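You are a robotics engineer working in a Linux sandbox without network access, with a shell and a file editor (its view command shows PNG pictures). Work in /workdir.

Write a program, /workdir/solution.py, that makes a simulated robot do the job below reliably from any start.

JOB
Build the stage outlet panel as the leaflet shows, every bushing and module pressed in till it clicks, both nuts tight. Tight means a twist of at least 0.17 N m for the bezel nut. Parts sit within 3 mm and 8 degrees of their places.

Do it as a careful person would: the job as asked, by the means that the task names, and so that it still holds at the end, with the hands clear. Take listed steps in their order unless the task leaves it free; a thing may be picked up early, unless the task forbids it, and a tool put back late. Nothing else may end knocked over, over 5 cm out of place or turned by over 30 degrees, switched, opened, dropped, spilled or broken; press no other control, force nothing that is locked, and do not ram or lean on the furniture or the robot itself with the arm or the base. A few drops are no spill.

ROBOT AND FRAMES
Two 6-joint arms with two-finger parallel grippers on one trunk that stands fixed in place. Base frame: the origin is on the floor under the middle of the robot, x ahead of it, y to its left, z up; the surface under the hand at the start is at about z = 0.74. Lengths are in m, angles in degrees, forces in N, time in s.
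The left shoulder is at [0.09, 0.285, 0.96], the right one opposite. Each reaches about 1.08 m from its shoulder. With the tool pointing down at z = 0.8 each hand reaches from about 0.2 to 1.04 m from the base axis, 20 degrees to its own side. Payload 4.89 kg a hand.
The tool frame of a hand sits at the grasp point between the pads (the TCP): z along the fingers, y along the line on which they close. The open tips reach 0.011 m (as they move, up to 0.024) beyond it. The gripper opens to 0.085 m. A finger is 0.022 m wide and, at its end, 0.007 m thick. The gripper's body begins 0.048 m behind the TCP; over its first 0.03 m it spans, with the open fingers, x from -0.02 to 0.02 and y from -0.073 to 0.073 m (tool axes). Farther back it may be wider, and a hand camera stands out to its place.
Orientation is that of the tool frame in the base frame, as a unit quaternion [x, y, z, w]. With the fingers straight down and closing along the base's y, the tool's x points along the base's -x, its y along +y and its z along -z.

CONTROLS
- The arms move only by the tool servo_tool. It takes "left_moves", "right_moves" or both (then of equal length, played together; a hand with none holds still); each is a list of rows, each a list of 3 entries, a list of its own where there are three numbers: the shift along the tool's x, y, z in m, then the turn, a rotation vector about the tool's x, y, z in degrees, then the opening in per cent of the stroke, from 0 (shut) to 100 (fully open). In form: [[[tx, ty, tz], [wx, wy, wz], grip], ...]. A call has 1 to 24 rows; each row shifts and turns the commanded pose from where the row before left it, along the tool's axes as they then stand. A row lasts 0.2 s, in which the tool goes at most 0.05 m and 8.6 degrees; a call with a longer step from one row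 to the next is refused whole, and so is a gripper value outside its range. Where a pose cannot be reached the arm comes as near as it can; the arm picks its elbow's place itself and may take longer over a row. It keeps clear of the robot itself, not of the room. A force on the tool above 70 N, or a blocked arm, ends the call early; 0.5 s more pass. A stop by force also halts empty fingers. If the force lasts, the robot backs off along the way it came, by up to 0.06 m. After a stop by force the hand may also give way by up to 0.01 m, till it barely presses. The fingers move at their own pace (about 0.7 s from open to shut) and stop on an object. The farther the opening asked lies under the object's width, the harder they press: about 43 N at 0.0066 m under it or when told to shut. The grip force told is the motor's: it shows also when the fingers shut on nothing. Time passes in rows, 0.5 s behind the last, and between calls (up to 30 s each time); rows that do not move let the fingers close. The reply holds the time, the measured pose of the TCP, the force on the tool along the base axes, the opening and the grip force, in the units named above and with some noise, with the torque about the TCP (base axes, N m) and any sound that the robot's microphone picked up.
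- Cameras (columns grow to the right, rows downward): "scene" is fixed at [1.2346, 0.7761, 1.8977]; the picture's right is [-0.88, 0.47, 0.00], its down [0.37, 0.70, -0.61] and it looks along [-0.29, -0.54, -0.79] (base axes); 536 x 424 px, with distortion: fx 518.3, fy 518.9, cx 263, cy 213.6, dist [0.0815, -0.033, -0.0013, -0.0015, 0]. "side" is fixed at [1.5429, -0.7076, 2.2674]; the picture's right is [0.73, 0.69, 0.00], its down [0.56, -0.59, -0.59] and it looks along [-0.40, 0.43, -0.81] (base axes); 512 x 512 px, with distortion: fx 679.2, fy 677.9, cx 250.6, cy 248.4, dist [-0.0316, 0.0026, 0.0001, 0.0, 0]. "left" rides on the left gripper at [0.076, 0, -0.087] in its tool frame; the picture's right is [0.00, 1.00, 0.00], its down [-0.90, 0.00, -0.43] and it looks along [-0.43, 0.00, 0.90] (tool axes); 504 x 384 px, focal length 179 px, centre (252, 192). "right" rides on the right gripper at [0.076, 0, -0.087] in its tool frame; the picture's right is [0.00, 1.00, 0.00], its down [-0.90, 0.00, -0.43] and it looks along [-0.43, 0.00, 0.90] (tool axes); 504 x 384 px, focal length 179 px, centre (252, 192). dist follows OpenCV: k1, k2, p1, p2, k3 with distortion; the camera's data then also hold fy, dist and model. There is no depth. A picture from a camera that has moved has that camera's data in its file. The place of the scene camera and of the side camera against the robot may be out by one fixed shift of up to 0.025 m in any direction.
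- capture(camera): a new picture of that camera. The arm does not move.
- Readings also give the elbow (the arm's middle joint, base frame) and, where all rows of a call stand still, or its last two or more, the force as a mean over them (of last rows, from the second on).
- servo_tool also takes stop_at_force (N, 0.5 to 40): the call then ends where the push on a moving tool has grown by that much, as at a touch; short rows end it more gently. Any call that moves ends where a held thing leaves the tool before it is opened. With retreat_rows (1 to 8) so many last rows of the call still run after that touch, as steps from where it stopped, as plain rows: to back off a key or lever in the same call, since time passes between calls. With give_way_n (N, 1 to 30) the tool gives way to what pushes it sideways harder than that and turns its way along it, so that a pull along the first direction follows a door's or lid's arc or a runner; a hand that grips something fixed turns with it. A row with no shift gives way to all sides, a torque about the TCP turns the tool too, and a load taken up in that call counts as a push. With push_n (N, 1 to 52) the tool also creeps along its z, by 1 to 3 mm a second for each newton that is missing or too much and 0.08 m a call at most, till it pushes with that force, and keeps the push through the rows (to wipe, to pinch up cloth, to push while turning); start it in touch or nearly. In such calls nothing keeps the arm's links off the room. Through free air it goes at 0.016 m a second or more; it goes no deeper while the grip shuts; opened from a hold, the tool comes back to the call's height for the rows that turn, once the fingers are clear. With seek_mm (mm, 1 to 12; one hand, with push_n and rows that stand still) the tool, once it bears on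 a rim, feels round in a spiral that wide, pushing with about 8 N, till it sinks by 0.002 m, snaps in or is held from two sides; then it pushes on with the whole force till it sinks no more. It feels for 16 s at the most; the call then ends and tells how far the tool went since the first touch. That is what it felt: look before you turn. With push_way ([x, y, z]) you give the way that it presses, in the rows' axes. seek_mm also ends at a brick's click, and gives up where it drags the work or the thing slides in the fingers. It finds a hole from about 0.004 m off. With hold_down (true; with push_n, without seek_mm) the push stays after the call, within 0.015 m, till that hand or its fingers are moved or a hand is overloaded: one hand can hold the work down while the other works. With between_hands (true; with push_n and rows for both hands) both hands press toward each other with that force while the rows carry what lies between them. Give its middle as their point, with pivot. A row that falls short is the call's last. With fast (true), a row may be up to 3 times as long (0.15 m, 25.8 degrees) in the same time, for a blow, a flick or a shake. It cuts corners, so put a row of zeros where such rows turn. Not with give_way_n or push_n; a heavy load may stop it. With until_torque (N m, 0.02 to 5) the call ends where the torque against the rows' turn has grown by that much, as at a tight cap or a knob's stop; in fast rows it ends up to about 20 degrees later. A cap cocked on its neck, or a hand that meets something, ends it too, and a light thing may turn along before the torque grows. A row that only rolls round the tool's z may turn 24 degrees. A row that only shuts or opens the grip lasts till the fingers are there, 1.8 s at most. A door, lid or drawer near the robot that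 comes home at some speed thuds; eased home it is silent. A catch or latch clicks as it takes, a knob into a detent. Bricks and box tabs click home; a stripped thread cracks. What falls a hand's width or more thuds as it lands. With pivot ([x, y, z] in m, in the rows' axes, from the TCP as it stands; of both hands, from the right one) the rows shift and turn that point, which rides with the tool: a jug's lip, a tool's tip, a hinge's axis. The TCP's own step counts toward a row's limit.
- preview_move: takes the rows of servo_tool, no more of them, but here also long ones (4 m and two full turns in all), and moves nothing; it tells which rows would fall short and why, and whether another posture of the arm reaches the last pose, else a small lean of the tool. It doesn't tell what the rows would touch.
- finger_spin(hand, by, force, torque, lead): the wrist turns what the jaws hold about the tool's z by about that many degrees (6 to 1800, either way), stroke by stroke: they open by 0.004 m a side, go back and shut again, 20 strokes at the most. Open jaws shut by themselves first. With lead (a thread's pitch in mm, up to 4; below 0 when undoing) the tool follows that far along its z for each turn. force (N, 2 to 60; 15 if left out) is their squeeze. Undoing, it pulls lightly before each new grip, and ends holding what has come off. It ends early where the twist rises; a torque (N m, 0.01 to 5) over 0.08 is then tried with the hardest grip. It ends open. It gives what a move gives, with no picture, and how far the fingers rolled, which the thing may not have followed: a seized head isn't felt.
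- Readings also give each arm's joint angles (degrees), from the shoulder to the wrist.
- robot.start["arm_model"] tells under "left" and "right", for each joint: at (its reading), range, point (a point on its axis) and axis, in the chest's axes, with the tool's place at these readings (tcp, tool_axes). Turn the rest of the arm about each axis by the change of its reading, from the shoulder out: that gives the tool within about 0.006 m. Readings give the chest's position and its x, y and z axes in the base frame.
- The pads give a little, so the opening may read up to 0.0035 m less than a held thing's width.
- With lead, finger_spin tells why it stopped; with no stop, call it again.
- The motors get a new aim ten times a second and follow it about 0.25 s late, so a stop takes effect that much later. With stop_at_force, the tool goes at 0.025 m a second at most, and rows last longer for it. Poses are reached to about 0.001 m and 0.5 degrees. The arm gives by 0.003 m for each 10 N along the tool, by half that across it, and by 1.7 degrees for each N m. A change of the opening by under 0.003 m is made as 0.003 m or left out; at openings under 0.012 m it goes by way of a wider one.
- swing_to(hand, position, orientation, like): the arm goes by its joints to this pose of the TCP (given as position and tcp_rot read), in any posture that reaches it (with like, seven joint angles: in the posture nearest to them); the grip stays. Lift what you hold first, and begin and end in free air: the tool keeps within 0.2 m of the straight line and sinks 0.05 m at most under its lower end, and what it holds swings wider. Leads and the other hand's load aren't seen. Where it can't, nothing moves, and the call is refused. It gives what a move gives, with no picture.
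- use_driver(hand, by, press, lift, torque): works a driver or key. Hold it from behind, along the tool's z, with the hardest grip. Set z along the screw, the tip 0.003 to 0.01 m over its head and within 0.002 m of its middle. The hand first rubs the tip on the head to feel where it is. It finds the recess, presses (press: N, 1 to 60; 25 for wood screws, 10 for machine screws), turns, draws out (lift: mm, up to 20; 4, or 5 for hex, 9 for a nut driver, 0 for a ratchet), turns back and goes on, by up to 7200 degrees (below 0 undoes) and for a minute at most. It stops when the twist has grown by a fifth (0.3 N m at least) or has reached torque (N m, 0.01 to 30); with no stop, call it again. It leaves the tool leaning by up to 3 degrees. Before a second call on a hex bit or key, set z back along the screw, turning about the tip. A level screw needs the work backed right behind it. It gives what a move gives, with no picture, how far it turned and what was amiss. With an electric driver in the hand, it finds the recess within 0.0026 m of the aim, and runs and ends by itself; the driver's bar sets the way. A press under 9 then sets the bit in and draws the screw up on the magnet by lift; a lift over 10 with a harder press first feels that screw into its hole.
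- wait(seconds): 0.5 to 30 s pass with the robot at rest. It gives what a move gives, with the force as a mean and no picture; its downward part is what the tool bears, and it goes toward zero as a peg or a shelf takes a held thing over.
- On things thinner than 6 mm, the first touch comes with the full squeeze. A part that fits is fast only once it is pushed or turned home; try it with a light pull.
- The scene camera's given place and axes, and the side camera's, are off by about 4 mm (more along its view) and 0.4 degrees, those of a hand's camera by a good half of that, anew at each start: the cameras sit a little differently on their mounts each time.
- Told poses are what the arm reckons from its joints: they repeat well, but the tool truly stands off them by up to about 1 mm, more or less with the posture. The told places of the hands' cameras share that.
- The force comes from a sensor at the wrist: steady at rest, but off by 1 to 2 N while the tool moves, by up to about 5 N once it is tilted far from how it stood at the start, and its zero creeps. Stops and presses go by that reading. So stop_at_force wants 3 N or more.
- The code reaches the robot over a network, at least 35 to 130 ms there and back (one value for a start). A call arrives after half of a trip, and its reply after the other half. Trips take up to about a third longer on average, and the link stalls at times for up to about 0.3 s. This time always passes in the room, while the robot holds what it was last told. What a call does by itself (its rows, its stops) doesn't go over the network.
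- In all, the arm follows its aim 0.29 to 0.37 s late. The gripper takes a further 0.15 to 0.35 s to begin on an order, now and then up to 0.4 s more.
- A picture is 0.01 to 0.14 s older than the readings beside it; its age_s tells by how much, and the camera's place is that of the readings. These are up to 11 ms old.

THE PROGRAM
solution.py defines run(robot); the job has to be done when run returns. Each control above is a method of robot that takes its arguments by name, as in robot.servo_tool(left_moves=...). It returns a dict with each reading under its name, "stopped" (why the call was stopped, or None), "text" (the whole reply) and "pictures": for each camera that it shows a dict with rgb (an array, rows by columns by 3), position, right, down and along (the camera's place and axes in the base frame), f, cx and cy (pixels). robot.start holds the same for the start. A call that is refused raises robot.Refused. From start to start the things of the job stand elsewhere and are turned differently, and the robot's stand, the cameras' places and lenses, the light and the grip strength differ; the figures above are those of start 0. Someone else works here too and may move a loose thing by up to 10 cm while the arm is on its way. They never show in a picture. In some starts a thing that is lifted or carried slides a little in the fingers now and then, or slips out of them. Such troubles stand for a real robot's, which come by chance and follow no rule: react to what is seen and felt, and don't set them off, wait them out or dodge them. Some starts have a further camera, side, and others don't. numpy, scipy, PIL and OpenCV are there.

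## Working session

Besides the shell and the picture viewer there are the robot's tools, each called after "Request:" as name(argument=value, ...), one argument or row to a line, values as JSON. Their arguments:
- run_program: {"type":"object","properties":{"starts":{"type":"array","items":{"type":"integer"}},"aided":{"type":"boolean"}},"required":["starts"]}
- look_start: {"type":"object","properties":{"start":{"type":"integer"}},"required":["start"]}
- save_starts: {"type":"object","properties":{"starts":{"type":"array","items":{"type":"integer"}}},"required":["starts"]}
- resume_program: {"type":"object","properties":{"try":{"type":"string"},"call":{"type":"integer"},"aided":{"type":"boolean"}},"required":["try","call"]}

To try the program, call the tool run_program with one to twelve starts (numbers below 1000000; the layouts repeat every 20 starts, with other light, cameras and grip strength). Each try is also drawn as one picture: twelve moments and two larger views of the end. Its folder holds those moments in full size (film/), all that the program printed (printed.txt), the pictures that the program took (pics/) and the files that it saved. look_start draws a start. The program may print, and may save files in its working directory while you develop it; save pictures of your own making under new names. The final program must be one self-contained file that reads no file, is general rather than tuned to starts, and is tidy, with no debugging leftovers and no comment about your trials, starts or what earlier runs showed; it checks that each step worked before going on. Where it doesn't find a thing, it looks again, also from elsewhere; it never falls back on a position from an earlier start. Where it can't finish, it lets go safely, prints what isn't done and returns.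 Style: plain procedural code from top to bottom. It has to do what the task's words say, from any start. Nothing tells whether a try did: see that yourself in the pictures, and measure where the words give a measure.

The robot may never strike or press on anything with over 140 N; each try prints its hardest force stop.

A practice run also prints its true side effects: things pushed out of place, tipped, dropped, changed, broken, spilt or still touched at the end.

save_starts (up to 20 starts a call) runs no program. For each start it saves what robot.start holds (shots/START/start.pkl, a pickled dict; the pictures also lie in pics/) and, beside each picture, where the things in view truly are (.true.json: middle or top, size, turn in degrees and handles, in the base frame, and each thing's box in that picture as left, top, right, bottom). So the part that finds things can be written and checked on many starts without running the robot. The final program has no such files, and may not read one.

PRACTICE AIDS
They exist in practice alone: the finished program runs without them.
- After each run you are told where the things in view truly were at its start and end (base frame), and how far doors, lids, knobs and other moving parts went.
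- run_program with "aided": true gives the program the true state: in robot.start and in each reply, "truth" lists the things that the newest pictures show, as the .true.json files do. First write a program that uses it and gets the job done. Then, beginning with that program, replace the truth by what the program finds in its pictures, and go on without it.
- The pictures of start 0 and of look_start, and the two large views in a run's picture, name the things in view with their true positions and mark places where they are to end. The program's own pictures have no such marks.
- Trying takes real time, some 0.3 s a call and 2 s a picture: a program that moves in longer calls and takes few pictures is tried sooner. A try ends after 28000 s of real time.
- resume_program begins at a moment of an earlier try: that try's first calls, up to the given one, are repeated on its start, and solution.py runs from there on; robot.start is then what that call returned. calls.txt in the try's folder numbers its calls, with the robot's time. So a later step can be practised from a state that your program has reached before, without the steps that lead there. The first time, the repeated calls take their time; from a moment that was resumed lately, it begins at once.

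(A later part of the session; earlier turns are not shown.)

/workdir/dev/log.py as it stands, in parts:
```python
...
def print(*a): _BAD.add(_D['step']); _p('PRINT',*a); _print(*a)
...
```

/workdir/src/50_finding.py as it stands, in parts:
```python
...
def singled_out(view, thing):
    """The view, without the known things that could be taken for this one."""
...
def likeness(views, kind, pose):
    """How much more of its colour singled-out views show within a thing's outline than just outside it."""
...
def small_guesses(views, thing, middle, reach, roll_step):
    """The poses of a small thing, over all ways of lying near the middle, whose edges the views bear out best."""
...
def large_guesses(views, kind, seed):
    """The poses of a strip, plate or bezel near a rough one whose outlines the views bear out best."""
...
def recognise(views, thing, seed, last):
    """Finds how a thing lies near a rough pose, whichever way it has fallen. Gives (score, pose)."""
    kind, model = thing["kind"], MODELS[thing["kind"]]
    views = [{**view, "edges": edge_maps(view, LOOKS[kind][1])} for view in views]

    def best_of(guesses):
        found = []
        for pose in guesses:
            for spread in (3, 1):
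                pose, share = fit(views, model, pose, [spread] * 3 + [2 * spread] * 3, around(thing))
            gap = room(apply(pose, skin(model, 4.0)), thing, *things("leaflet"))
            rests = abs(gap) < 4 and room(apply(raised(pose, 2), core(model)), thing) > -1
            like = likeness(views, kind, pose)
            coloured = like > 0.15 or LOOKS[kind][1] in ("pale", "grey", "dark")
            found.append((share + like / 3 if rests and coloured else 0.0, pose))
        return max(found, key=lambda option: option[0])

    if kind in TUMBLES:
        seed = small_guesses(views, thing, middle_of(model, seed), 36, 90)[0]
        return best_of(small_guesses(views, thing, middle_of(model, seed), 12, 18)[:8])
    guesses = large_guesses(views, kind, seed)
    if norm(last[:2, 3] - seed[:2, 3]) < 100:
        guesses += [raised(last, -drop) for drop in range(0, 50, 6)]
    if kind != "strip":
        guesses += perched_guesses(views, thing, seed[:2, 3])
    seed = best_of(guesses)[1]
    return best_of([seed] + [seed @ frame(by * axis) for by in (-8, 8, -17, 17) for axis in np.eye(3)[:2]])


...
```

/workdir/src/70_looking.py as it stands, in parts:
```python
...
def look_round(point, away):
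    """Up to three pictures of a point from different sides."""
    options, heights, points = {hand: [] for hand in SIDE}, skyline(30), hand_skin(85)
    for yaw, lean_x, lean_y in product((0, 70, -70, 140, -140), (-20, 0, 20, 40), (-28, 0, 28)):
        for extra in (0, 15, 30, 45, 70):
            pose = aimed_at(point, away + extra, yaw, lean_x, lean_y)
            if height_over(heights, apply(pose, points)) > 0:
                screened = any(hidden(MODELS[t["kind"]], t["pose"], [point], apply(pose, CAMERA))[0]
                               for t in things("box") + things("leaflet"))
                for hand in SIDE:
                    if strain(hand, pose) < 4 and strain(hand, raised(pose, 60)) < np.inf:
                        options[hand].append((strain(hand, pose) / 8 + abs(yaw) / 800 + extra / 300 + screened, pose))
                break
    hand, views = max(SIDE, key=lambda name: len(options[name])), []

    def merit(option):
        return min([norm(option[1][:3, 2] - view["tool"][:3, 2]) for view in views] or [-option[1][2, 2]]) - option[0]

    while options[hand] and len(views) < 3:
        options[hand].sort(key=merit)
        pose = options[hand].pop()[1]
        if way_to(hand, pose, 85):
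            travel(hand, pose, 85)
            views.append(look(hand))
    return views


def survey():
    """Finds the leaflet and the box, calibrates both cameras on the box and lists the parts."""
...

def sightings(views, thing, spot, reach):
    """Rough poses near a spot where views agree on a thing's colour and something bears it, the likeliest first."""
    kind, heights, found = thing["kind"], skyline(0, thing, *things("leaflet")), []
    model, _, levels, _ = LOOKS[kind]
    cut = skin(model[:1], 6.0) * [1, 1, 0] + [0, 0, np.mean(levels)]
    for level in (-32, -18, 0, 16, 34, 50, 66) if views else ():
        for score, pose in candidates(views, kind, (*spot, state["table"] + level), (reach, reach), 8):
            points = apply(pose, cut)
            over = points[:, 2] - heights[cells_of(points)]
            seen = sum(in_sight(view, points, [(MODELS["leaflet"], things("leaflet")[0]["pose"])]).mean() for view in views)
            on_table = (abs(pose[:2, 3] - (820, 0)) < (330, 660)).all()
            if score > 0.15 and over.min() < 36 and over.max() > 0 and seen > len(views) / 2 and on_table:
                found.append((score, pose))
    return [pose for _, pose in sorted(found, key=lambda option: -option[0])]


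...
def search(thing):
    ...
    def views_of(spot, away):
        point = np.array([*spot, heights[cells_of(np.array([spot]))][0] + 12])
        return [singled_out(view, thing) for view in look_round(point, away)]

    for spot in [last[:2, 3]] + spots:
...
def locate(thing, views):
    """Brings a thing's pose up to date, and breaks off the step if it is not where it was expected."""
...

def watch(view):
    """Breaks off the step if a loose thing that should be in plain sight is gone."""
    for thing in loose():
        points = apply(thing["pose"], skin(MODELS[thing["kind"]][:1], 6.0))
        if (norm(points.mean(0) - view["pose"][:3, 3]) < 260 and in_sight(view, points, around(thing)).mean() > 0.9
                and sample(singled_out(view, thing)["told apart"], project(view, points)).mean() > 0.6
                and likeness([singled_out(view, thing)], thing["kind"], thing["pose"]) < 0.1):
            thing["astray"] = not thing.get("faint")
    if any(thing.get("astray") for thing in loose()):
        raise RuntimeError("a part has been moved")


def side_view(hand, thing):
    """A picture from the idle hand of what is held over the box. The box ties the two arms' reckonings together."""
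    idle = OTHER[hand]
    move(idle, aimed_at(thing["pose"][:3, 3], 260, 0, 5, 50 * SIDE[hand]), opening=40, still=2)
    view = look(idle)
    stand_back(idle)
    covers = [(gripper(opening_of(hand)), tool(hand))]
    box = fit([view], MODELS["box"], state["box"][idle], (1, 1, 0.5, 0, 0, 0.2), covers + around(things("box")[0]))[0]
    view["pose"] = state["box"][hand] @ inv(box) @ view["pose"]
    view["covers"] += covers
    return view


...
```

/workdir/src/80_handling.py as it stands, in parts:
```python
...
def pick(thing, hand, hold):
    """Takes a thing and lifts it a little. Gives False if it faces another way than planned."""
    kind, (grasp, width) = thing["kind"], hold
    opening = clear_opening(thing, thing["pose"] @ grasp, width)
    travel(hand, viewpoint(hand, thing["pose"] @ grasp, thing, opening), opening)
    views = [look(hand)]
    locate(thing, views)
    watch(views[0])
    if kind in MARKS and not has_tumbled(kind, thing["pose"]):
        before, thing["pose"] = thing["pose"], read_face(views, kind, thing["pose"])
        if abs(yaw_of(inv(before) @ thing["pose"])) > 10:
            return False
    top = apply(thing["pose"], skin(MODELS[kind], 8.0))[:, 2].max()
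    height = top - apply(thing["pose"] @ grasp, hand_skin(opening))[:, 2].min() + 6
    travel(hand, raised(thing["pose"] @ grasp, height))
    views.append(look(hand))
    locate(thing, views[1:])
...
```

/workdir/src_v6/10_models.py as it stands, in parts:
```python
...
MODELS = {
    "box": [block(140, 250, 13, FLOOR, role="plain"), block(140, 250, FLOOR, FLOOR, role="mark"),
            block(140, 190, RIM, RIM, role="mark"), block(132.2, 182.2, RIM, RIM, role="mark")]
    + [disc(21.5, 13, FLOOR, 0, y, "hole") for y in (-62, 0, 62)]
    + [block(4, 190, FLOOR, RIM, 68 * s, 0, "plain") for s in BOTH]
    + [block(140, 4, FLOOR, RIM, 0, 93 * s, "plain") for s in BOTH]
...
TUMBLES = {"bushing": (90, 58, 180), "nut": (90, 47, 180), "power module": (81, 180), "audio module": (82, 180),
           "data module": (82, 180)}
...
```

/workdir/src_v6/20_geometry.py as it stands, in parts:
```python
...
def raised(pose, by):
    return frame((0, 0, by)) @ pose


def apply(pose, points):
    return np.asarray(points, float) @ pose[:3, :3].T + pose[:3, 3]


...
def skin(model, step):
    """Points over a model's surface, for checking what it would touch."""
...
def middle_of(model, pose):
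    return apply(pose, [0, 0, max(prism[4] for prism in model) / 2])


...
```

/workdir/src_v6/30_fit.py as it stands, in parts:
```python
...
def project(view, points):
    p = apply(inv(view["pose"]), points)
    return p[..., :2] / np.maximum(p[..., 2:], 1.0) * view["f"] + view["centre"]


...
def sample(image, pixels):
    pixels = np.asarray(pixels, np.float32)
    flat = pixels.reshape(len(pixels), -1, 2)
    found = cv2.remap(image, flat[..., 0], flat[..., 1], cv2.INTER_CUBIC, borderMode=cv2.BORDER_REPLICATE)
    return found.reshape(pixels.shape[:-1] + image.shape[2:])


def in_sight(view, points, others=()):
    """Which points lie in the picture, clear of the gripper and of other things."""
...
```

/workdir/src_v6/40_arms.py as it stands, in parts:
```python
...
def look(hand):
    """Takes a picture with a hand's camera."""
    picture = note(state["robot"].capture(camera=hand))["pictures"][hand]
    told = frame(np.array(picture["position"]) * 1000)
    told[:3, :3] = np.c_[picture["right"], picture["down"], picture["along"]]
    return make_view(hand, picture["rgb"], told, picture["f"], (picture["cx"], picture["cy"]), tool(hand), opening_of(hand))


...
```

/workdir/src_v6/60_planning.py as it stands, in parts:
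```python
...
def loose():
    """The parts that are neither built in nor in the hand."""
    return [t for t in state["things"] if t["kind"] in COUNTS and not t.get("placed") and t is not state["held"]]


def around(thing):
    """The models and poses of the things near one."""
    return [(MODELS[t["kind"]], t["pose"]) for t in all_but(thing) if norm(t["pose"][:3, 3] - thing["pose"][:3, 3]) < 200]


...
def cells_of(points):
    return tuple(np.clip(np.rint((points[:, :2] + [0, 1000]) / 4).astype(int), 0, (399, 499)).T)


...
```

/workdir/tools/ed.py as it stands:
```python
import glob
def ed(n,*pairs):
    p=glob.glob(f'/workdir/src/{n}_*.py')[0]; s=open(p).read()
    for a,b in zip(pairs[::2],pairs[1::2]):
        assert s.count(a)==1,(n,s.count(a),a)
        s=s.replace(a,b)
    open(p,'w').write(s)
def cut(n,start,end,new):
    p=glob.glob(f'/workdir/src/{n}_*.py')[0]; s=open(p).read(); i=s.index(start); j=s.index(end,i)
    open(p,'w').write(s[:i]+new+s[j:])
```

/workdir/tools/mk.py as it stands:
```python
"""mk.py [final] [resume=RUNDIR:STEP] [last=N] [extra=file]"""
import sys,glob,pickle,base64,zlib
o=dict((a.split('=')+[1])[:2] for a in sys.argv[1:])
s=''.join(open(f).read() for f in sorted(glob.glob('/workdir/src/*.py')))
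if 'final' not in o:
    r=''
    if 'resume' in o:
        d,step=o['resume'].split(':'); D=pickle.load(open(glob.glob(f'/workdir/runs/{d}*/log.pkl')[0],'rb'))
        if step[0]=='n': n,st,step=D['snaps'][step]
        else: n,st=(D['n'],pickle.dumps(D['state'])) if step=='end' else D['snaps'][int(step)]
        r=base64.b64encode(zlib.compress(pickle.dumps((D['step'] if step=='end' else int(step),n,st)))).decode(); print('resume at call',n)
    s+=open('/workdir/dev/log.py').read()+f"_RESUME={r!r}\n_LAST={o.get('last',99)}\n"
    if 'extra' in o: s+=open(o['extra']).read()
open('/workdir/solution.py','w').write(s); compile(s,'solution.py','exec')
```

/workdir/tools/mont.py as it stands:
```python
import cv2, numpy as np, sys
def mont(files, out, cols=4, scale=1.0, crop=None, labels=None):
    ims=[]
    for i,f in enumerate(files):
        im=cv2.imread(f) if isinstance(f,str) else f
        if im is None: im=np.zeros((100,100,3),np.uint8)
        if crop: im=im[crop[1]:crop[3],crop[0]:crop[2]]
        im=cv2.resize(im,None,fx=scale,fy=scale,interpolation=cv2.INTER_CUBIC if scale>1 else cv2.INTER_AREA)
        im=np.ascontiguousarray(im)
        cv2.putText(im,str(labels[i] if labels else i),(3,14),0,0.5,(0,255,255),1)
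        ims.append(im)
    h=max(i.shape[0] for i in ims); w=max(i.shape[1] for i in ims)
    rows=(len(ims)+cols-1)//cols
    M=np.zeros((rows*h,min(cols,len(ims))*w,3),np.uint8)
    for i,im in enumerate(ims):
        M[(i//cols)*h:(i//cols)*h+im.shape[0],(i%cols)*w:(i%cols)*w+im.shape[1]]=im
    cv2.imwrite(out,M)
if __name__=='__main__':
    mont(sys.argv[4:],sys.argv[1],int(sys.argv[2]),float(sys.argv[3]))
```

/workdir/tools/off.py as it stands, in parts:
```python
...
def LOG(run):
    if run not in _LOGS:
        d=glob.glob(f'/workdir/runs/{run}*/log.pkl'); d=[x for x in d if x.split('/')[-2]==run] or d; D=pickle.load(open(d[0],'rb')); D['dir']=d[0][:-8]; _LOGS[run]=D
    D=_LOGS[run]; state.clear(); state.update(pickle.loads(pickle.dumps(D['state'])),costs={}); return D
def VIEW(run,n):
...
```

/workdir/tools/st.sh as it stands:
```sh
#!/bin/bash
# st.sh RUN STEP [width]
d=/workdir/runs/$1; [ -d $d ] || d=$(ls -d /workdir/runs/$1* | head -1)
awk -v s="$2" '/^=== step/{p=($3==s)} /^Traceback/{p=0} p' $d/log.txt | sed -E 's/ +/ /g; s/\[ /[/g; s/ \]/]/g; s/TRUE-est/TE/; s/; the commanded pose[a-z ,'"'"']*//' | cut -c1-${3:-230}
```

```bash
cd /workdir && for a in "030_start40 9" "030_start41 9" "030_start40 11"; do bash tools/st.sh $a 210 | grep -E "RECOG|SEARCH|DROP|PRINT|PLAN|locate" | awk '!/RECOG/ || /score 0.[6-9]/ || NR<5'| head -14; echo; done; bash tools/st.sh 030_start41 1 200 | head -40
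```

```text
PLAN audio module at [803. 184.1 739.3] y0.0 t0.0 cost 3.3 left last True (0.0s) w25 [800.6 188.4 789.1 -60. 11.6 -20.1] [898.9 -9.8 826.9 -59.8 11.7 -20.1]
 fit/locate audio module [225] [803. 184. 739.2] y0.0 t0.0 d[-0. -0.2 -0.1 0. 0. 0.] q0.94 TE [0. 0. 0.1] yaw 18.0 tilt 0
PLAN audio module at [803. 184. 739.2] y18.0 t0.0 cost 3.7 left last True (0.0s) w25 [800.6 185.2 788.7 -27. 13.8 -7.] [899.5 -12.1 826.6 -44.8 11. -10.9]
 fit/locate audio module [227] [802.8 184.1 739.2] y18.0 t0.0 d[-0.1 0.2 0. 0. 0. -0.] q0.89 TE [0.2 -0.1 0.1] yaw 18.0 tilt 0
 fit/locate audio module [229] [802.8 184. 739.2] y18.0 t0.0 d[-0. -0.1 -0. 0. 0. 0.] q0.87 TE [0.2 -0. 0.1] yaw 18.0 tilt 0
 fit/locate audio module [227, 229] [802.8 184.1 739.2] y18.0 t0.0 d[0. 0.1 0. 0. 0. -0.] q0.87 TE [0.2 -0.1 0.1] yaw 18.0 tilt 0
DROP audio module [900.8 -14.1 809.1] y0.2 t0.1
PRINT Trying again: the audio module slipped out of the fingers.
SEARCH audio module from [900.8 -14.1 809.1] y0.2 t0.1 at n239
RECOG audio module [249, 251, 253] seed [899.6 -34.6 755.1] y0.0 t0.0 -> [907.9 -12.7 779.9] y-160.1 t15.1 score 0.66 (2.5s) TE [-2.6 -0.5 0.] yaw 0.0 tilt 0
PLAN audio module at [900.8 -14.1 809.1] y0.2 t0.1 cost 2.9 right last True (0.3s) w25 [898.3 -14.9 858.6 15.2 14.8 4.1] [898.3 -14.9 826.6 15.2 15. 4.1]
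 fit/locate audio module [400] [901.3 -13.8 809.1] y0.2 t0.1 d[0.6 0.2 0. -0. -0. 0.] q0.33 TE [-0.4 -0.1 -29.8] yaw 0.0 tilt 0
PRINT Trying again: the audio module is not where it was.
SEARCH audio module from [900.8 -14.1 809.1] y0.2 t0.1 at n401

PLAN audio module at [747.6 244.9 739.9] y-0.0 t0.0 cost 3.5 left last True (0.0s) w25 [745.2 249.2 789.6 -60. 11.6 -20.1] [899. -10.2 826.8 -59.5 11.8 -20.]
 fit/locate audio module [285] [747.3 245.4 739.8] y-0.0 t0.0 d[-0.3 0.5 -0.1 0. 0. 0.] q0.91 TE [-0.3 -0.4 -0.5] yaw 7.0 tilt 0
 fit/locate audio module [287] [747.3 245.8 739.8] y7.0 t0.0 d[0. 0.4 0. 0. 0. -0.] q0.93 TE [-0.3 -0.8 -0.5] yaw 7.0 tilt 0
 fit/locate audio module [285, 287] [747.4 245.5 739.7] y7.0 t0.0 d[0.1 -0.4 -0.2 0. 0. -0.] q0.92 TE [-0.4 -0.5 -0.3] yaw 7.0 tilt 0
DROP audio module [901.3 -14.4 795.] y0.4 t0.2
PRINT Trying again: the audio module slipped out of the fingers.
SEARCH audio module from [901.3 -14.4 795.] y0.4 t0.2 at n299
RECOG audio module [309, 311, 313] seed [899.9 -34.6 755.1] y0.2 t0.0 -> [908.2 -12.8 781.] y-160.1 t10.4 score 0.68 (2.4s) TE [-4.3 -1.4 -1.4] yaw 4.0 tilt 0
PLAN audio module at [901.3 -14.4 795.] y0.4 t0.2 cost 2.8 right last True (0.3s) w25 [898.7 -15.3 844.5 15.4 15. 4.3] [898.8 -15.5 826.6 15.6 14.9 4.2]
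 fit/locate audio module [464] [901. -14.3 795.] y0.4 t0.2 d[-0.3 0.1 -0. 0. -0. -0.] q0.42 TE [0. -0.7 -15.6] yaw 4.0 tilt 0
PRINT Trying again: the audio module is not where it was.
SEARCH audio module from [901.3 -14.4 795.] y0.4 t0.2 at n465
RECOG audio module [473, 475, 477] seed [899.9 -34.6 755.1] y0.2 t0.0 -> [906. -13.6 780.7] y-160.4 t4.4 score 0.78 (2.6s) TE [-3.8 -1.3 -1.3] yaw 4.0 tilt 0
PLAN audio module at [904.8 -13.7 780.6] y3.6 t0.0 cost 2.9 right last True (0.2s) w25 [902.2 -14.6 830.1 18.6 14.7 4.9] [898.8 -15.5 826.6 15.6 14.9 4.2]

PLAN audio module at [755.4 315.3 739.3] y-0.0 t0.0 cost 1.2 left last True (0.0s) w25 [754.1 315.3 787.9 -0. 7.7 -0.] [827.6 -13.7 825.9 -0.2 7.7 -0.]
 fit/locate audio module [477] [755.4 315.1 739.3] y-0.0 t0.0 d[0. -0.2 0. 0. 0. 0.] q0.96 TE [0.6 -0.1 0.] yaw -7.0 tilt 0
 fit/locate audio module [479] [755.2 314.6 739.3] y-7.0 t0.0 d[-0.2 -0.5 -0. 0. 0. 0.] q0.81 TE [0.8 0.4 0.] yaw -7.0 tilt 0
 fit/locate audio module [477, 479] [755.4 315. 739.3] y-7.0 t0.0 d[0.2 0.4 -0.1 0. 0. 0.] q0.84 TE [0.6 0. 0.1] yaw -7.0 tilt 0
DROP audio module [828.2 -14. 809.9] y-0.4 t0.4
PRINT Trying again: the audio module slipped out of the fingers.
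SEARCH audio module from [828.2 -14. 809.9] y-0.4 t0.4 at n489
RECOG audio module [499, 501, 504] seed [829.6 -34.6 755.1] y0.0 t0.0 -> [829.7 -14. 779.2] y-0.0 t1.9 score 0.75 (2.6s) TE [-0.2 -0.8 0.2] yaw -9.0 tilt 0
PLAN audio module at [829.2 -14.2 779.2] y-9.0 t0.0 cost 0.4 right last True (0.7s) w25 [821.8 -13.1 826.6 -9. 0. 0.] [820.7 -15. 824.6 -0.1 0. 0.]
 fit/locate audio module [506] [828.4 -14.6 779.2] y-9.0 t0.0 d[-0.7 -0.4 0. 0. 0. 0.] q0.89 TE [0.6 -0.4 0.1] yaw -9.0 tilt 0
 fit/locate audio module [508] [827.8 -14.4 779.3] y-9.0 t0.0 d[-0.7 0. 0. 0. 0. 0.] q0.81 TE [1.2 -0.6 0.1] yaw -9.0 tilt 0
 fit/locate audio module [506, 508] [828.1 -14.5 779.3] y-9.0 t0.0 d[0.4 -0. 0. 0. 0. 0.] q0.87 TE [0.9 -0.5 0.1] yaw -9.0 tilt 0
 fit/locate audio module [525] [828.9 -14.4 777.3] y0.0 t0.0 d[0.1 0. 0. 0. 0. 0.] q0.76 TE [1.1 -0.6 1.1] yaw 0.0 tilt 0

=== step 1 bushing at call 47 real 84s
PLAN bushing at [707.1 61.5 739.9] y-0.0 t0.0 cost 1.7 left last True (0.0s) w30 [708.3 61.8 774.2 15. -7.5 -2.] [865.1 63.2 781.4 90. -0. -7.7]
 #48 t106.4 travel l [790.4 83.7 832.1 14.9 -7.6 -2.3] e[-0.5 -0.3 0.3] F[0.2 -0.3 -0.3] T[0.05, 0.03, 0.0] op 40.3/0.1 
 fit/locate bushing [49] [707.4 63.2 739.9] y15.0 t0.0 d[0.8 1.6 -0. 0. 0. 0.] q0.95 TE [-0.4 -0.2 0.1] yaw -28.0 tilt 0
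 #50 t108.9 travel l [708.6 63.2 790. 14.9 -7.5 -2.1] e[-0. -0.4 2.2] F[0.6 -0.9 3.1] T[0.17, 0.03, -0.03] op 40.3/0.4 
 fit/locate bushing [51] [707.5 63.1 739.8] y15.0 t0.0 d[0. -0.2 -0. 0. 0. -0.] q0.88 TE [-0.5 -0.1 0.2] yaw -28.0 tilt 0
 fit/locate bushing [49, 51] [707.4 63.1 739.8] y15.0 t0.0 d[-0. 0.1 0. 0. 0. 0.] q0.91 TE [-0.4 -0.1 0.2] yaw -28.0 tilt 0
 #52 t110.0 pick l [709.2 62.9 789.9 14.9 -7.5 -2.1] e[0.5 -0.6 2.1] F[0.9 -1.1 3.9] T[0.19, 0.05, -0.03] op 40.3/0.2 
 #53 t111.1 pick l [709.1 63. 789.6 14.8 -7.3 -1.9] e[0. 0. 0.] F[0.4 -0.5 2.1] T[0.11, 0.02, -0.01] op 40.3/0.6 stopped in row 3 (left hand): the force on the tool changed by as much as was asked
PRINT Trying again: the fingers met something beside the bushing.
 #54 t112.8 free_hand l [708.2 63.1 809.2 14.7 -7.8 -1.7] e[-0.9 0.1 -0.4] F[0.2 -0.5 -0.9] T[0.07, 0.04, -0.02] op 40.3/0.2 
SEARCH bushing from [707.4 63.1 739.8] y15.0 t0.0 at n54
 #55 t116.1 travel l [751.5 63.7 914.6 0.2 -0.3 -0.] e[-0.7 0.6 -0.3] F[0.2 -0.2 -0.5] T[0.03, 0.02, -0.02] op 85.3/0.0 
 #57 t118.7 travel l [802.8 134.9 871.4 0.1 -19.9 -28.3] e[-0.3 0.5 -0.2] F[0.3 -1.1 -1.6] T[0.03, 0.12, -0.02] op 85.3/0.1 
 #59 t123.7 travel l [723.1 23.8 915.2 69.8 0. 28.1] e[0.4 0. -0.3] F[-0.1 -0.1 -0.1] T[0.01, -0.03, -0.03] op 85.3/0.2 
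 #61 t128.3 travel l [760.8 63. 839.6 0.3 -0.1 -0.] e[-0.7 -0.1 -0.3] F[0.1 -0.1 0.2] T[0.0, 0.01, 0.0] op 85.3/0.0 
 #64 t135.0 travel l [687.5 60.4 831.6 -139.8 -20.1 -27.9] e[-0.3 -0.2 0.2] F[0.9 -0.8 -1.3] T[0.02, 0.19, -0.05] op 85.3/0.0 
 #67 t145.8 travel l [687.9 65.1 831. 139.9 -19.8 27.8] e[0.1 -0.6 -0.4] F[0.4 -1.2 -0.5] T[0.17, 0.02, -0.04] op 85.3/0.1 
 fit/best_of bushing [62, 65, 68] [707.5 63.1 739.8] y0.0 t0.4 d[0. -0.1 -0.1 0.3 -0.3 0.] q0.96 TE [-0.4 -0. 0.2] yaw -28.0 tilt 0
 fit/best_of bushing [62, 65, 68] [707.5 63.1 739.8] y0.0 t0.4 d[-0. 0. -0. 0. 0. 0.] q0.96 TE [-0.4 -0. 0.2] yaw -28.0 tilt 0
 fit/best_of bushing [62, 65, 68] [707.4 63.1 739.8] y-0.1 t0.4 d[4.4 -0.1 1. 0.4 -19.8 0.] q0.96 TE [-0.4 -0. 0.2] yaw -28.0 tilt 0
 fit/best_of bushing [62, 65, 68] [707.4 63.1 739.8] y-0.1 t0.4 d[0.1 -0. -0. -0. -0.3 0.] q0.96 TE [-0.4 -0. 0.2] yaw -28.0 tilt 0
 fit/best_of bushing [62, 65, 68] [707.4 63.2 739.8] y-40.1 t0.7 d[5. -0.2 1.2 0.5 -19.5 0.] q0.96 TE [-0.4 -0.1 0.2] yaw -28.0 tilt 0
 fit/best_of bushing [62, 65, 68] [707.5 63.1 739.8] y-40.1 t0.5 d[0.1 -0. -0. 0. -0.4 0.] q0.96 TE [-0.4 -0. 0.2] yaw -28.0 tilt 0
 fit/best_of bushing [62, 65, 68] [707.4 63. 739.8] y40.0 t0.1 d[5. 0.1 1.2 0.1 -20.1 0.] q0.96 TE [-0.4 0. 0.2] yaw -28.0 tilt 0
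 fit/best_of bushing [62, 65, 68] [707.5 63.1 739.8] y40.0 t0.4 d[0.1 -0. -0. -0. -0.3 0.] q0.96 TE [-0.4 -0. 0.2] yaw -28.0 tilt 0
 fit/best_of bushing [62, 65, 68] [707.4 63.2 739.8] y-80.0 t0.8 d[4.4 -0.2 1. 0.3 -19.2 0.] q0.95 TE [-0.4 -0.1 0.2] yaw -28.0 tilt 0
 fit/best_of bushing [62, 65, 68] [707.5 63.1 739.8] y-80.0 t0.5 d[0.1 0. -0. 0. -0.3 0.] q0.95 TE [-0.4 -0.1 0.2] yaw -28.0 tilt 0
 fit/best_of bushing [62, 65, 68] [707.5 63. 739.8] y120.1 t0.6 d[4.8 0.5 1.1 -0.5 -19.7 0.] q0.96 TE [-0.5 0. 0.2] yaw -28.0 tilt 0
 fit/best_of bushing [62, 65, 68] [707.5 63.1 739.8] y120.1 t0.5 d[0.1 0. 0. 0. -0.4 0.] q0.96 TE [-0.4 -0. 0.2] yaw -28.0 tilt 0
 fit/best_of bushing [62, 65, 68] [707.5 62.9 739.8] y80.1 t0.3 d[4.3 0.2 0.9 -0.3 -19.9 0.] q0.97 TE [-0.4 0. 0.2] yaw -28.0 tilt 0
 fit/best_of bushing [62, 65, 68] [707.5 63.1 739.8] y80.1 t0.4 d[0.1 0. -0. 0.1 -0.4 0.] q0.96 TE [-0.4 -0. 0.2] yaw -28.0 tilt 0
 fit/best_of bushing [62, 65, 68] [707.6 63.1 739.8] y-160.0 t0.8 d[5.3 -0.4 -1.9 -0.1 -19.2 0.] q0.96 TE [-0.5 -0. 0.2] yaw -28.0 tilt 0
 fit/best_of bushing [62, 65, 68] [707.5 63.1 739.8] y-160.0 t0.5 d[0.1 -0. -0. -0.1 -0.3 0.] q0.96 TE [-0.4 -0. 0.2] yaw -28.0 tilt 0
RECOG bushing [62, 65, 68] seed [707.4 63.1 739.9] y0.0 t0.0 -> [707.5 63.1 739.8] y-160.0 t0.5 score 1.22 (2.5s) TE [-0.4 -0. 0.2] yaw -28.0 tilt 0
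PLAN bushing at [707.4 63. 739.8] y-160.0 t0.0 cost 1.7 left last True (0.0s) w30 [708.6 63.5 774.1 20. -7.3 -2.7] [865.1 63.2 781.4 90. -0. -7.7]
 #69 t156.3 travel l [788.9 92.6 831.8 20.2 -7.3 -2.5] e[-0.1 -0.1 0.] F[0.2 -0.7 -0.1] T[0.12, 0.02, 0.01] op 40.3/0.0 
 fit/locate bushing [70] [707.4 63. 739.8] y20.0 t0.0 d[-0. 0. 0. 0. 0. -0.] q0.95 TE [-0.4 -0. 0.2] yaw -28.0 tilt 0
 #71 t158.8 travel l [708.7 63. 789.7 19.7 -7.3 -2.4] e[0.1 -0.5 1.9] F[0.8 -1. 3.7] T[0.18, 0.05, -0.01] op 40.3/0.7 
 fit/locate bushing [72] [707.2 63. 739.8] y20.0 t0.0 d[-0.2 0.1 -0. 0. 0. -0.] q0.91 TE [-0.2 -0. 0.2] yaw -28.0 tilt 0
```

```bash
cd /workdir && bash tools/st.sh 030_start41 1 200 | grep -E "SEARCH|RECOG"; cat > /tmp/w.py <<'E'
exec(open('/workdir/tools/off.py').read())
from multiprocessing import Pool
def job(run):
    D=LOG(run); out=[]; tot=0
    for key,s in D['snaps'].items():
        if not isinstance(key,str): continue
        ns=[v['n'] for v in D['views'] if v['n']>s[0]][:6]
        for i,n in enumerate(ns):
            view=VIEW(run,n)
            for thing in loose():
                if thing.get('astray'): continue
                points = apply(thing["pose"], skin(MODELS[thing["kind"]][:1], 6.0))
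                d=norm(points.mean(0) - view["pose"][:3, 3])
                if d < 400 and in_sight(view, points, around(thing)).mean() > 0.9:
                    sv=singled_out(view, thing)
                    if sample(sv["told apart"], project(view, points)).mean() > 0.6:
                        l=likeness([sv], thing["kind"], thing["pose"]); tot+=1
                        if l<0.12: out.append(f"{run} step{s[2]} n{n} i{i} {thing['kind']} {thing['pose'][:2,3].round()} d{d:.0f} like{l:.2f}")
    return out,tot
with Pool(4) as p:
    for o,t in p.map(job,[f'030_start{s}' for s in (40,41,42,43)]):
        print(t,len(o)); print('\n'.join(o[:14]))
E
python3 /tmp/w.py
```

```text
SEARCH bushing from [707.4 63.1 739.8] y15.0 t0.0 at n54
RECOG bushing [62, 65, 68] seed [707.4 63.1 739.9] y0.0 t0.0 -> [707.5 63.1 739.8] y-160.0 t0.5 score 1.22 (2.5s) TE [-0.4 -0. 0.2] yaw -28.0 tilt 0
SEARCH bushing from [707.3 63.1 739.7] y20.0 t0.0 at n75
RECOG bushing [83, 86, 89] seed [707.3 63.1 739.9] y0.0 t0.0 -> [707.3 63. 739.6] y40.0 t0.2 score 1.23 (2.5s) TE [-0.3 0. 0.4] yaw -28.0 tilt 0
SEARCH power module from [769. 127.2 739.9] y-0.1 t0.0 at n93
RECOG power module [101, 103, 105] seed [685. 111.2 739.9] y3.0 t0.0 -> [684.6 110.4 739.7] y4.4 t0.4 score 1.28 (4.4s) TE [0.5 -0.3 -0.3] yaw 5.0 tilt 0
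23 0

124 10
030_start41 step1 n56 i0 power module [769. 127.] d264 like0.00
030_start41 step1 n58 i1 power module [769. 127.] d211 like0.00
030_start41 step1 n60 i2 power module [769. 127.] d293 like0.00
030_start41 step1 n62 i3 power module [769. 127.] d195 like0.00
030_start41 step1 n68 i5 power module [769. 127.] d170 like0.00
030_start41 step1 n77 i0 power module [769. 127.] d263 like0.00
030_start41 step1 n79 i1 power module [769. 127.] d211 like0.00
030_start41 step1 n81 i2 power module [769. 127.] d293 like0.00
030_start41 step1 n83 i3 power module [769. 127.] d194 like0.00
030_start41 step1 n89 i5 power module [769. 127.] d170 like0.00
15 0

30 0
```

```bash
cd /workdir && python3 - <<'E'
exec(open('tools/ed.py').read())
cut(70,'def watch(','def side_view(','''def examine(hand, thing):
    """A picture of a thing that is about to be taken. Breaks off the step if it or another part has been moved."""
    view = look(hand)
    locate(thing, [view])
    watch(view)
    if any(part.get("astray") for part in loose()):
        raise RuntimeError("a part has been moved")
    return view


''')
ed(70,'def sightings(','''def watch(view):
    """Marks the loose things that should be in plain sight but are gone."""
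    for thing in loose():
        points = apply(thing["pose"], skin(MODELS[thing["kind"]][:1], 6.0))
        near = norm(points.mean(0) - view["pose"][:3, 3]) < 300
        if near and not thing.get("faint") and in_sight(view, points, around(thing)).mean() > 0.9:
            alone = singled_out(view, thing)
            clear = sample(alone["told apart"], project(view, points)).mean() > 0.6
            if clear and likeness([alone], thing["kind"], thing["pose"]) < 0.1:
                thing["astray"] = True


def sightings(''',
'''        point = np.array([*spot, heights[cells_of(np.array([spot]))][0] + 12])
        return [singled_out(view, thing) for view in look_round(point, away)]
''','''        views = look_round(np.array([*spot, heights[cells_of(np.array([spot]))][0] + 12]), away)
        for view in views:
            watch(view)
        return [singled_out(view, thing) for view in views]
''')
ed(80,'''    views = [look(hand)]
    locate(thing, views)
    watch(views[0])
''','''    views = [examine(hand, thing)]
''','''    views.append(look(hand))
    locate(thing, views[1:])
    locate(thing, views)
    watch(views[1])
''','''    locate(thing, views + [examine(hand, thing)])
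''')
ed(50,'''    if kind in TUMBLES:
        seed = small_guesses(views, thing, middle_of(model, seed), 36, 90)[0]
        return best_of(small_guesses(views, thing, middle_of(model, seed), 12, 18)[:8])
    guesses = large_guesses(views, kind, seed)
    if norm(last[:2, 3] - seed[:2, 3]) < 100:
        guesses += [raised(last, -drop) for drop in range(0, 50, 6)]
''','''    guesses = [raised(last, -drop) for drop in range(0, 50, 6) if norm(last[:2, 3] - seed[:2, 3]) < 100]
    if kind in TUMBLES:
        seed = small_guesses(views, thing, middle_of(model, seed), 36, 90)[0]
        return best_of(guesses + small_guesses(views, thing, middle_of(model, seed), 12, 18)[:8])
    guesses += large_guesses(views, kind, seed)
''')
E
grep -n "watch" dev/*.py | head -3; python3 tools/fails.py 030_start40:9:0 030_start41:9:0 030_start40:11:0 029_start40:11:0 029_start41:9:0 030_start41:11:0
```

```text
030_start40:9:0 [249, 251, 253] seed [900. -35. 755.] 0 true [([0.901, -0.014, 0.796], 90.0, 0)] got [901. -14. 796.] 1 0.82 was 0.66 like 0.00 4s
030_start41:9:0 [309, 311, 313] seed [900. -35. 755.] 0 true [([0.901, -0.015, 0.796], 94.0, 0)] got [903. -14. 797.] 1 0.87 was 0.68 like -0.15 4s
030_start40:11:0 [499, 501, 504] seed [830. -35. 755.] 0 true [([0.829, -0.015, 0.796], 81.0, 0)] got [829. -14. 796.] 2 0.76 was 0.75 like 0.00 4s
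029_start40:11:0 [474, 476, 479] seed [829. -35. 755.] 0 true [([0.829, -0.014, 0.796], 95.0, 0)] got [829. -13. 796.] 3 0.77 was 0.77 like 0.00 4s
029_start41:9:0 [401, 403, 405] seed [902. -34. 756.] 0 true [([0.901, -0.014, 0.796], 93.0, 0)] got [903. -14. 797.] 1 0.92 was 0.75 like -0.01 3s
030_start41:11:0 [744, 746, 748] seed [757. 157. 740.] 0 true [([0.83, -0.014, 0.796], 90.0, 0)] got [766. 194. 792.] 124 0.25 was 0.25 like 0.01 2s
```

View /workdir/v/a.png

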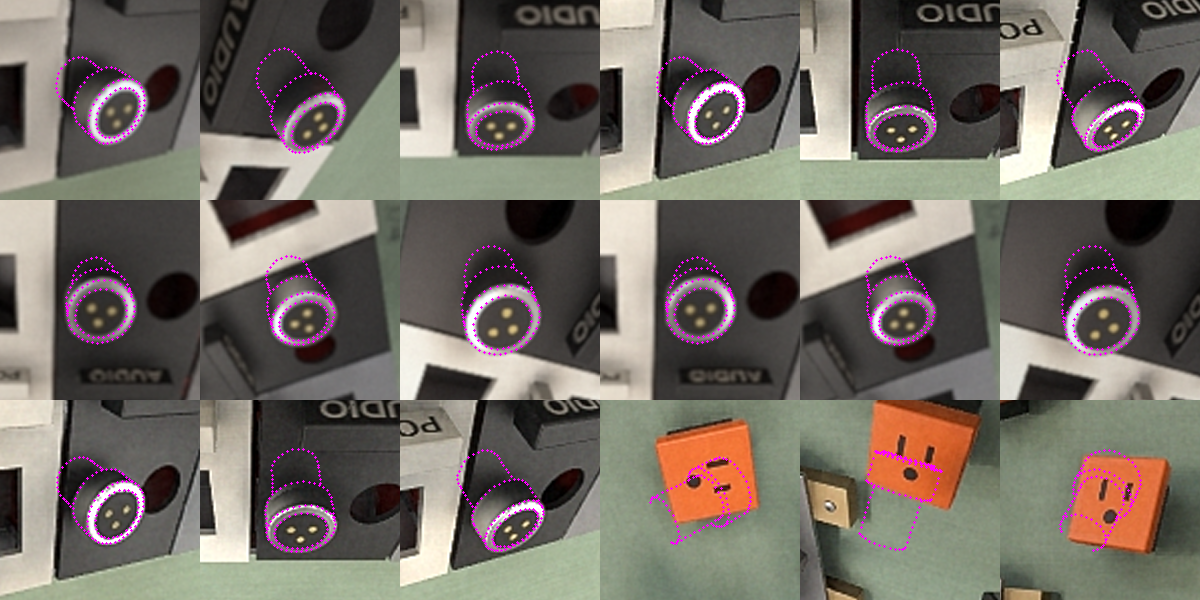

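```bash
cd /workdir && python3 tools/mk.py final && python3 - <<'E'
import ast,re,collections
s=open('solution.py').read(); t=ast.parse(s)
names=collections.Counter(n.id for n in ast.walk(t) if isinstance(n,ast.Name) and isinstance(n.ctx,ast.Load))
for n in t.body:
    if isinstance(n,ast.FunctionDef):
        if names[n.name]==0: print('unused',n.name)
        st={x.id for x in ast.walk(n) if isinstance(x,ast.Name) and isinstance(x.ctx,ast.Store)}|{a.arg for a in n.args.args}
        ld={x.id for x in ast.walk(n) if isinstance(x,ast.Name) and isinstance(x.ctx,ast.Load)}
        if st-ld-{'_'}: print('unused local',n.name,st-ld-{'_'})
    elif isinstance(n,ast.Assign):
        for x in ast.walk(n.targets[0]):
            if isinstance(x,ast.Name) and names[x.id]==0: print('unused const',x.id)
    elif isinstance(n,(ast.Import,ast.ImportFrom)):
        for a in n.names:
            if names[a.asname or a.name]==0: print('unused import',a.name)
L=s.split('\n'); print(len(L), [sum(len(l)>k for l in L) for k in (110,120,125,130)])
for i,l in enumerate(L):
    if len(l)>120: print(len(l),l)
E
python3 -c "import black" ; python3 -c "import pyflakes"
```

```text
unused local outline {'b'}
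unused on_plane
unused run
1697 [108, 33, 15, 4]
124     return make_view(hand, picture["rgb"], told, picture["f"], (picture["cx"], picture["cy"]), tool(hand), opening_of(hand))
121     light = light - cv2.blur(cv2.blur(light * table, (81, 81)), (81, 81)) / cv2.blur(cv2.blur(table, (81, 81)), (81, 81))
130         "free": free, "any": thing, "grey": grey, "pale": grey * ramp(light, -0.5, -0.2), "dark": grey * ramp(light, -0.05, -0.4),
122         weight = cv2.remap(colours(view)["free"], pixels, None, cv2.INTER_LINEAR) * (way[..., 2] / (way ** 2).sum(2)) ** 3
121     return {**view, "told apart": free, "colours": {"free": colours(view)["free"], colour: free * colours(view)[colour]}}
133     for tilt, roll in product(sorted({0, 20, 38, 58, 106, 124, 142, 160, *TUMBLES[kind]}), range(0, SAME_SHAPE[kind][1], roll_step)):
135     under = np.array(list(product(*[np.linspace(1 - side / 2, side / 2 - 1, int(side / 7)) for side in model[0][1:3]], [model[0][3]])))
136     tilts = [twist([0, 0, 0, 0, pitch, 0]) @ twist([0, 0, 0, roll, 0, 0]) for pitch in range(-42, 43, 6) for roll in range(-60, 61, 10)]
127     rings = [(*outline(prism, (prism[1] + prism[2]) / 10), prism[4]) for prism in MODELS[thing["kind"]] if prism[7] != "plain"]
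129         scores.append(sum(cv2.matchTemplate(face, np.float32(sign * drawn / norm(drawn)), cv2.TM_CCORR).max() for face in faces))
121             return np.concatenate([((project({**v, "pose": v["told"] @ twist(step[:6])}, apply(box @ twist(step[6:]), p))
128         x = solve(misses, 0.1 * np.concatenate([m[4] for m in matches]), [3] * 3 + [0.3] * 3 + [9, 9, 9, 0, 0, 5], x, reach / 3)
122     return [(MODELS[t["kind"]], t["pose"]) for t in all_but(thing) if norm(t["pose"][:3, 3] - thing["pose"][:3, 3]) < 200]
132     return np.inf if gap < 12 else 2 * ramp(stretch, 760, 808) + 3 * ramp(gap, 68, 20) + 6 * ramp(gap, 20, 12) + ramp(turn, 60, 165)
128     shifts = [(pitch, np.clip(pitch / 4, -5, 5)) for pitch in sorted(np.linspace(-62, 62, 17), key=abs)] + [(0, -7.5), (0, 7.5)]
121         places = [(face @ twist([x, 0, 0, roll, 0, 0]) @ frame((0, 0, -0.5 - abs(roll) / 3), yaw), top - roll ** 2 / 250)
125         options = [(0, pitch, shift, 3 if abs(pitch) < 120 else 0) for shift in (0, -6, 6) for pitch in range(-180, 180, 15)]
130     lying = [resting(thing, spot, turned(yaw) @ side @ turned(roll)) for spot, yaw, roll in product(roomy, (180, 90, -90), rolls)]
122                 low, high = np.maximum(np.min(cells, axis=1) - 8, 0), np.minimum(np.max(cells, axis=1) + 9, heights.shape)
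121     poses = stations[:1] + [pose for a, b in zip(stations, stations[1:]) for pose in between(hand, a, b, step, turn)[1:]]
121     heights = skyline(min(10 if held else 16, 3 + 0.15 * norm(span[:2]) + 20 * norm(goal[:3, :3] - start[:3, :3])), held)
122                     for along in (-0.2, 0.1, 0.4) for aside in (-0.5, -0.3, -0.15, 0.15, 0.3, 0.5) if norm(span[:2]) > 60]
126         state["things"].append({"kind": "rack", "pose": frame((*middle, state["table"]), yaw_of(things("strip")[0]["pose"]))})
124             seen = sum(in_sight(view, points, [(MODELS["leaflet"], things("leaflet")[0]["pose"])]).mean() for view in views)
122                     thing.update(pose=pose, astray=False, faint=norm(middle_of(model, pose) - middle_of(model, last)) < 2)
124     pose, share = fit(views, model, before, (0.7, 0.7, 0.15, 0.7, 0.7, 0 if model[0][0] == "round" else 1.5), around(thing))
129             slid, agreed = fit(views, model, guess, (1, 0.5, 2, 1, 2, 0.1 if model[0][0] == "round" else 1), around(thing), tips)
123             if room(apply(pose, hand_skin(opening))) > 10 and strain(hand, pose) + strain(hand, raised(pose, 20)) < np.inf:
122     if move(hand, raised(at, -7 * flat), step=4, still=1, stop_at_force=8 - 3 * flat) and tool(hand)[2, 3] > at[2, 3] + 2:
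127     """Passes a strip that is held by its edges to the other hand, which takes it by its faces. Gives the rest of the carry."""
127         if cost < options[-1][0] and min(room(apply(pose, hand_skin(opening)), thing) for pose in (at, frame(shift) @ at)) > 1:
129         reply = note(state["robot"].finger_spin(hand=hand, by=float(by), force=20, torque=TORQUE if tight else 0.08, lead=PITCH))
125     faces_right = thing["kind"] in ("bushing", "nut") or abs(wrap(yaw_of(off), 180 if thing["kind"] == "strip" else 360)) < 4Traceback (most recent call last):
  File "<string>", line 1, in <module>
    import black
ModuleNotFoundError: No module named 'black'
Traceback (most recent call last):
  File "<string>", line 1, in <module>
    import pyflakes
ModuleNotFoundError: No module named 'pyflakes'
```

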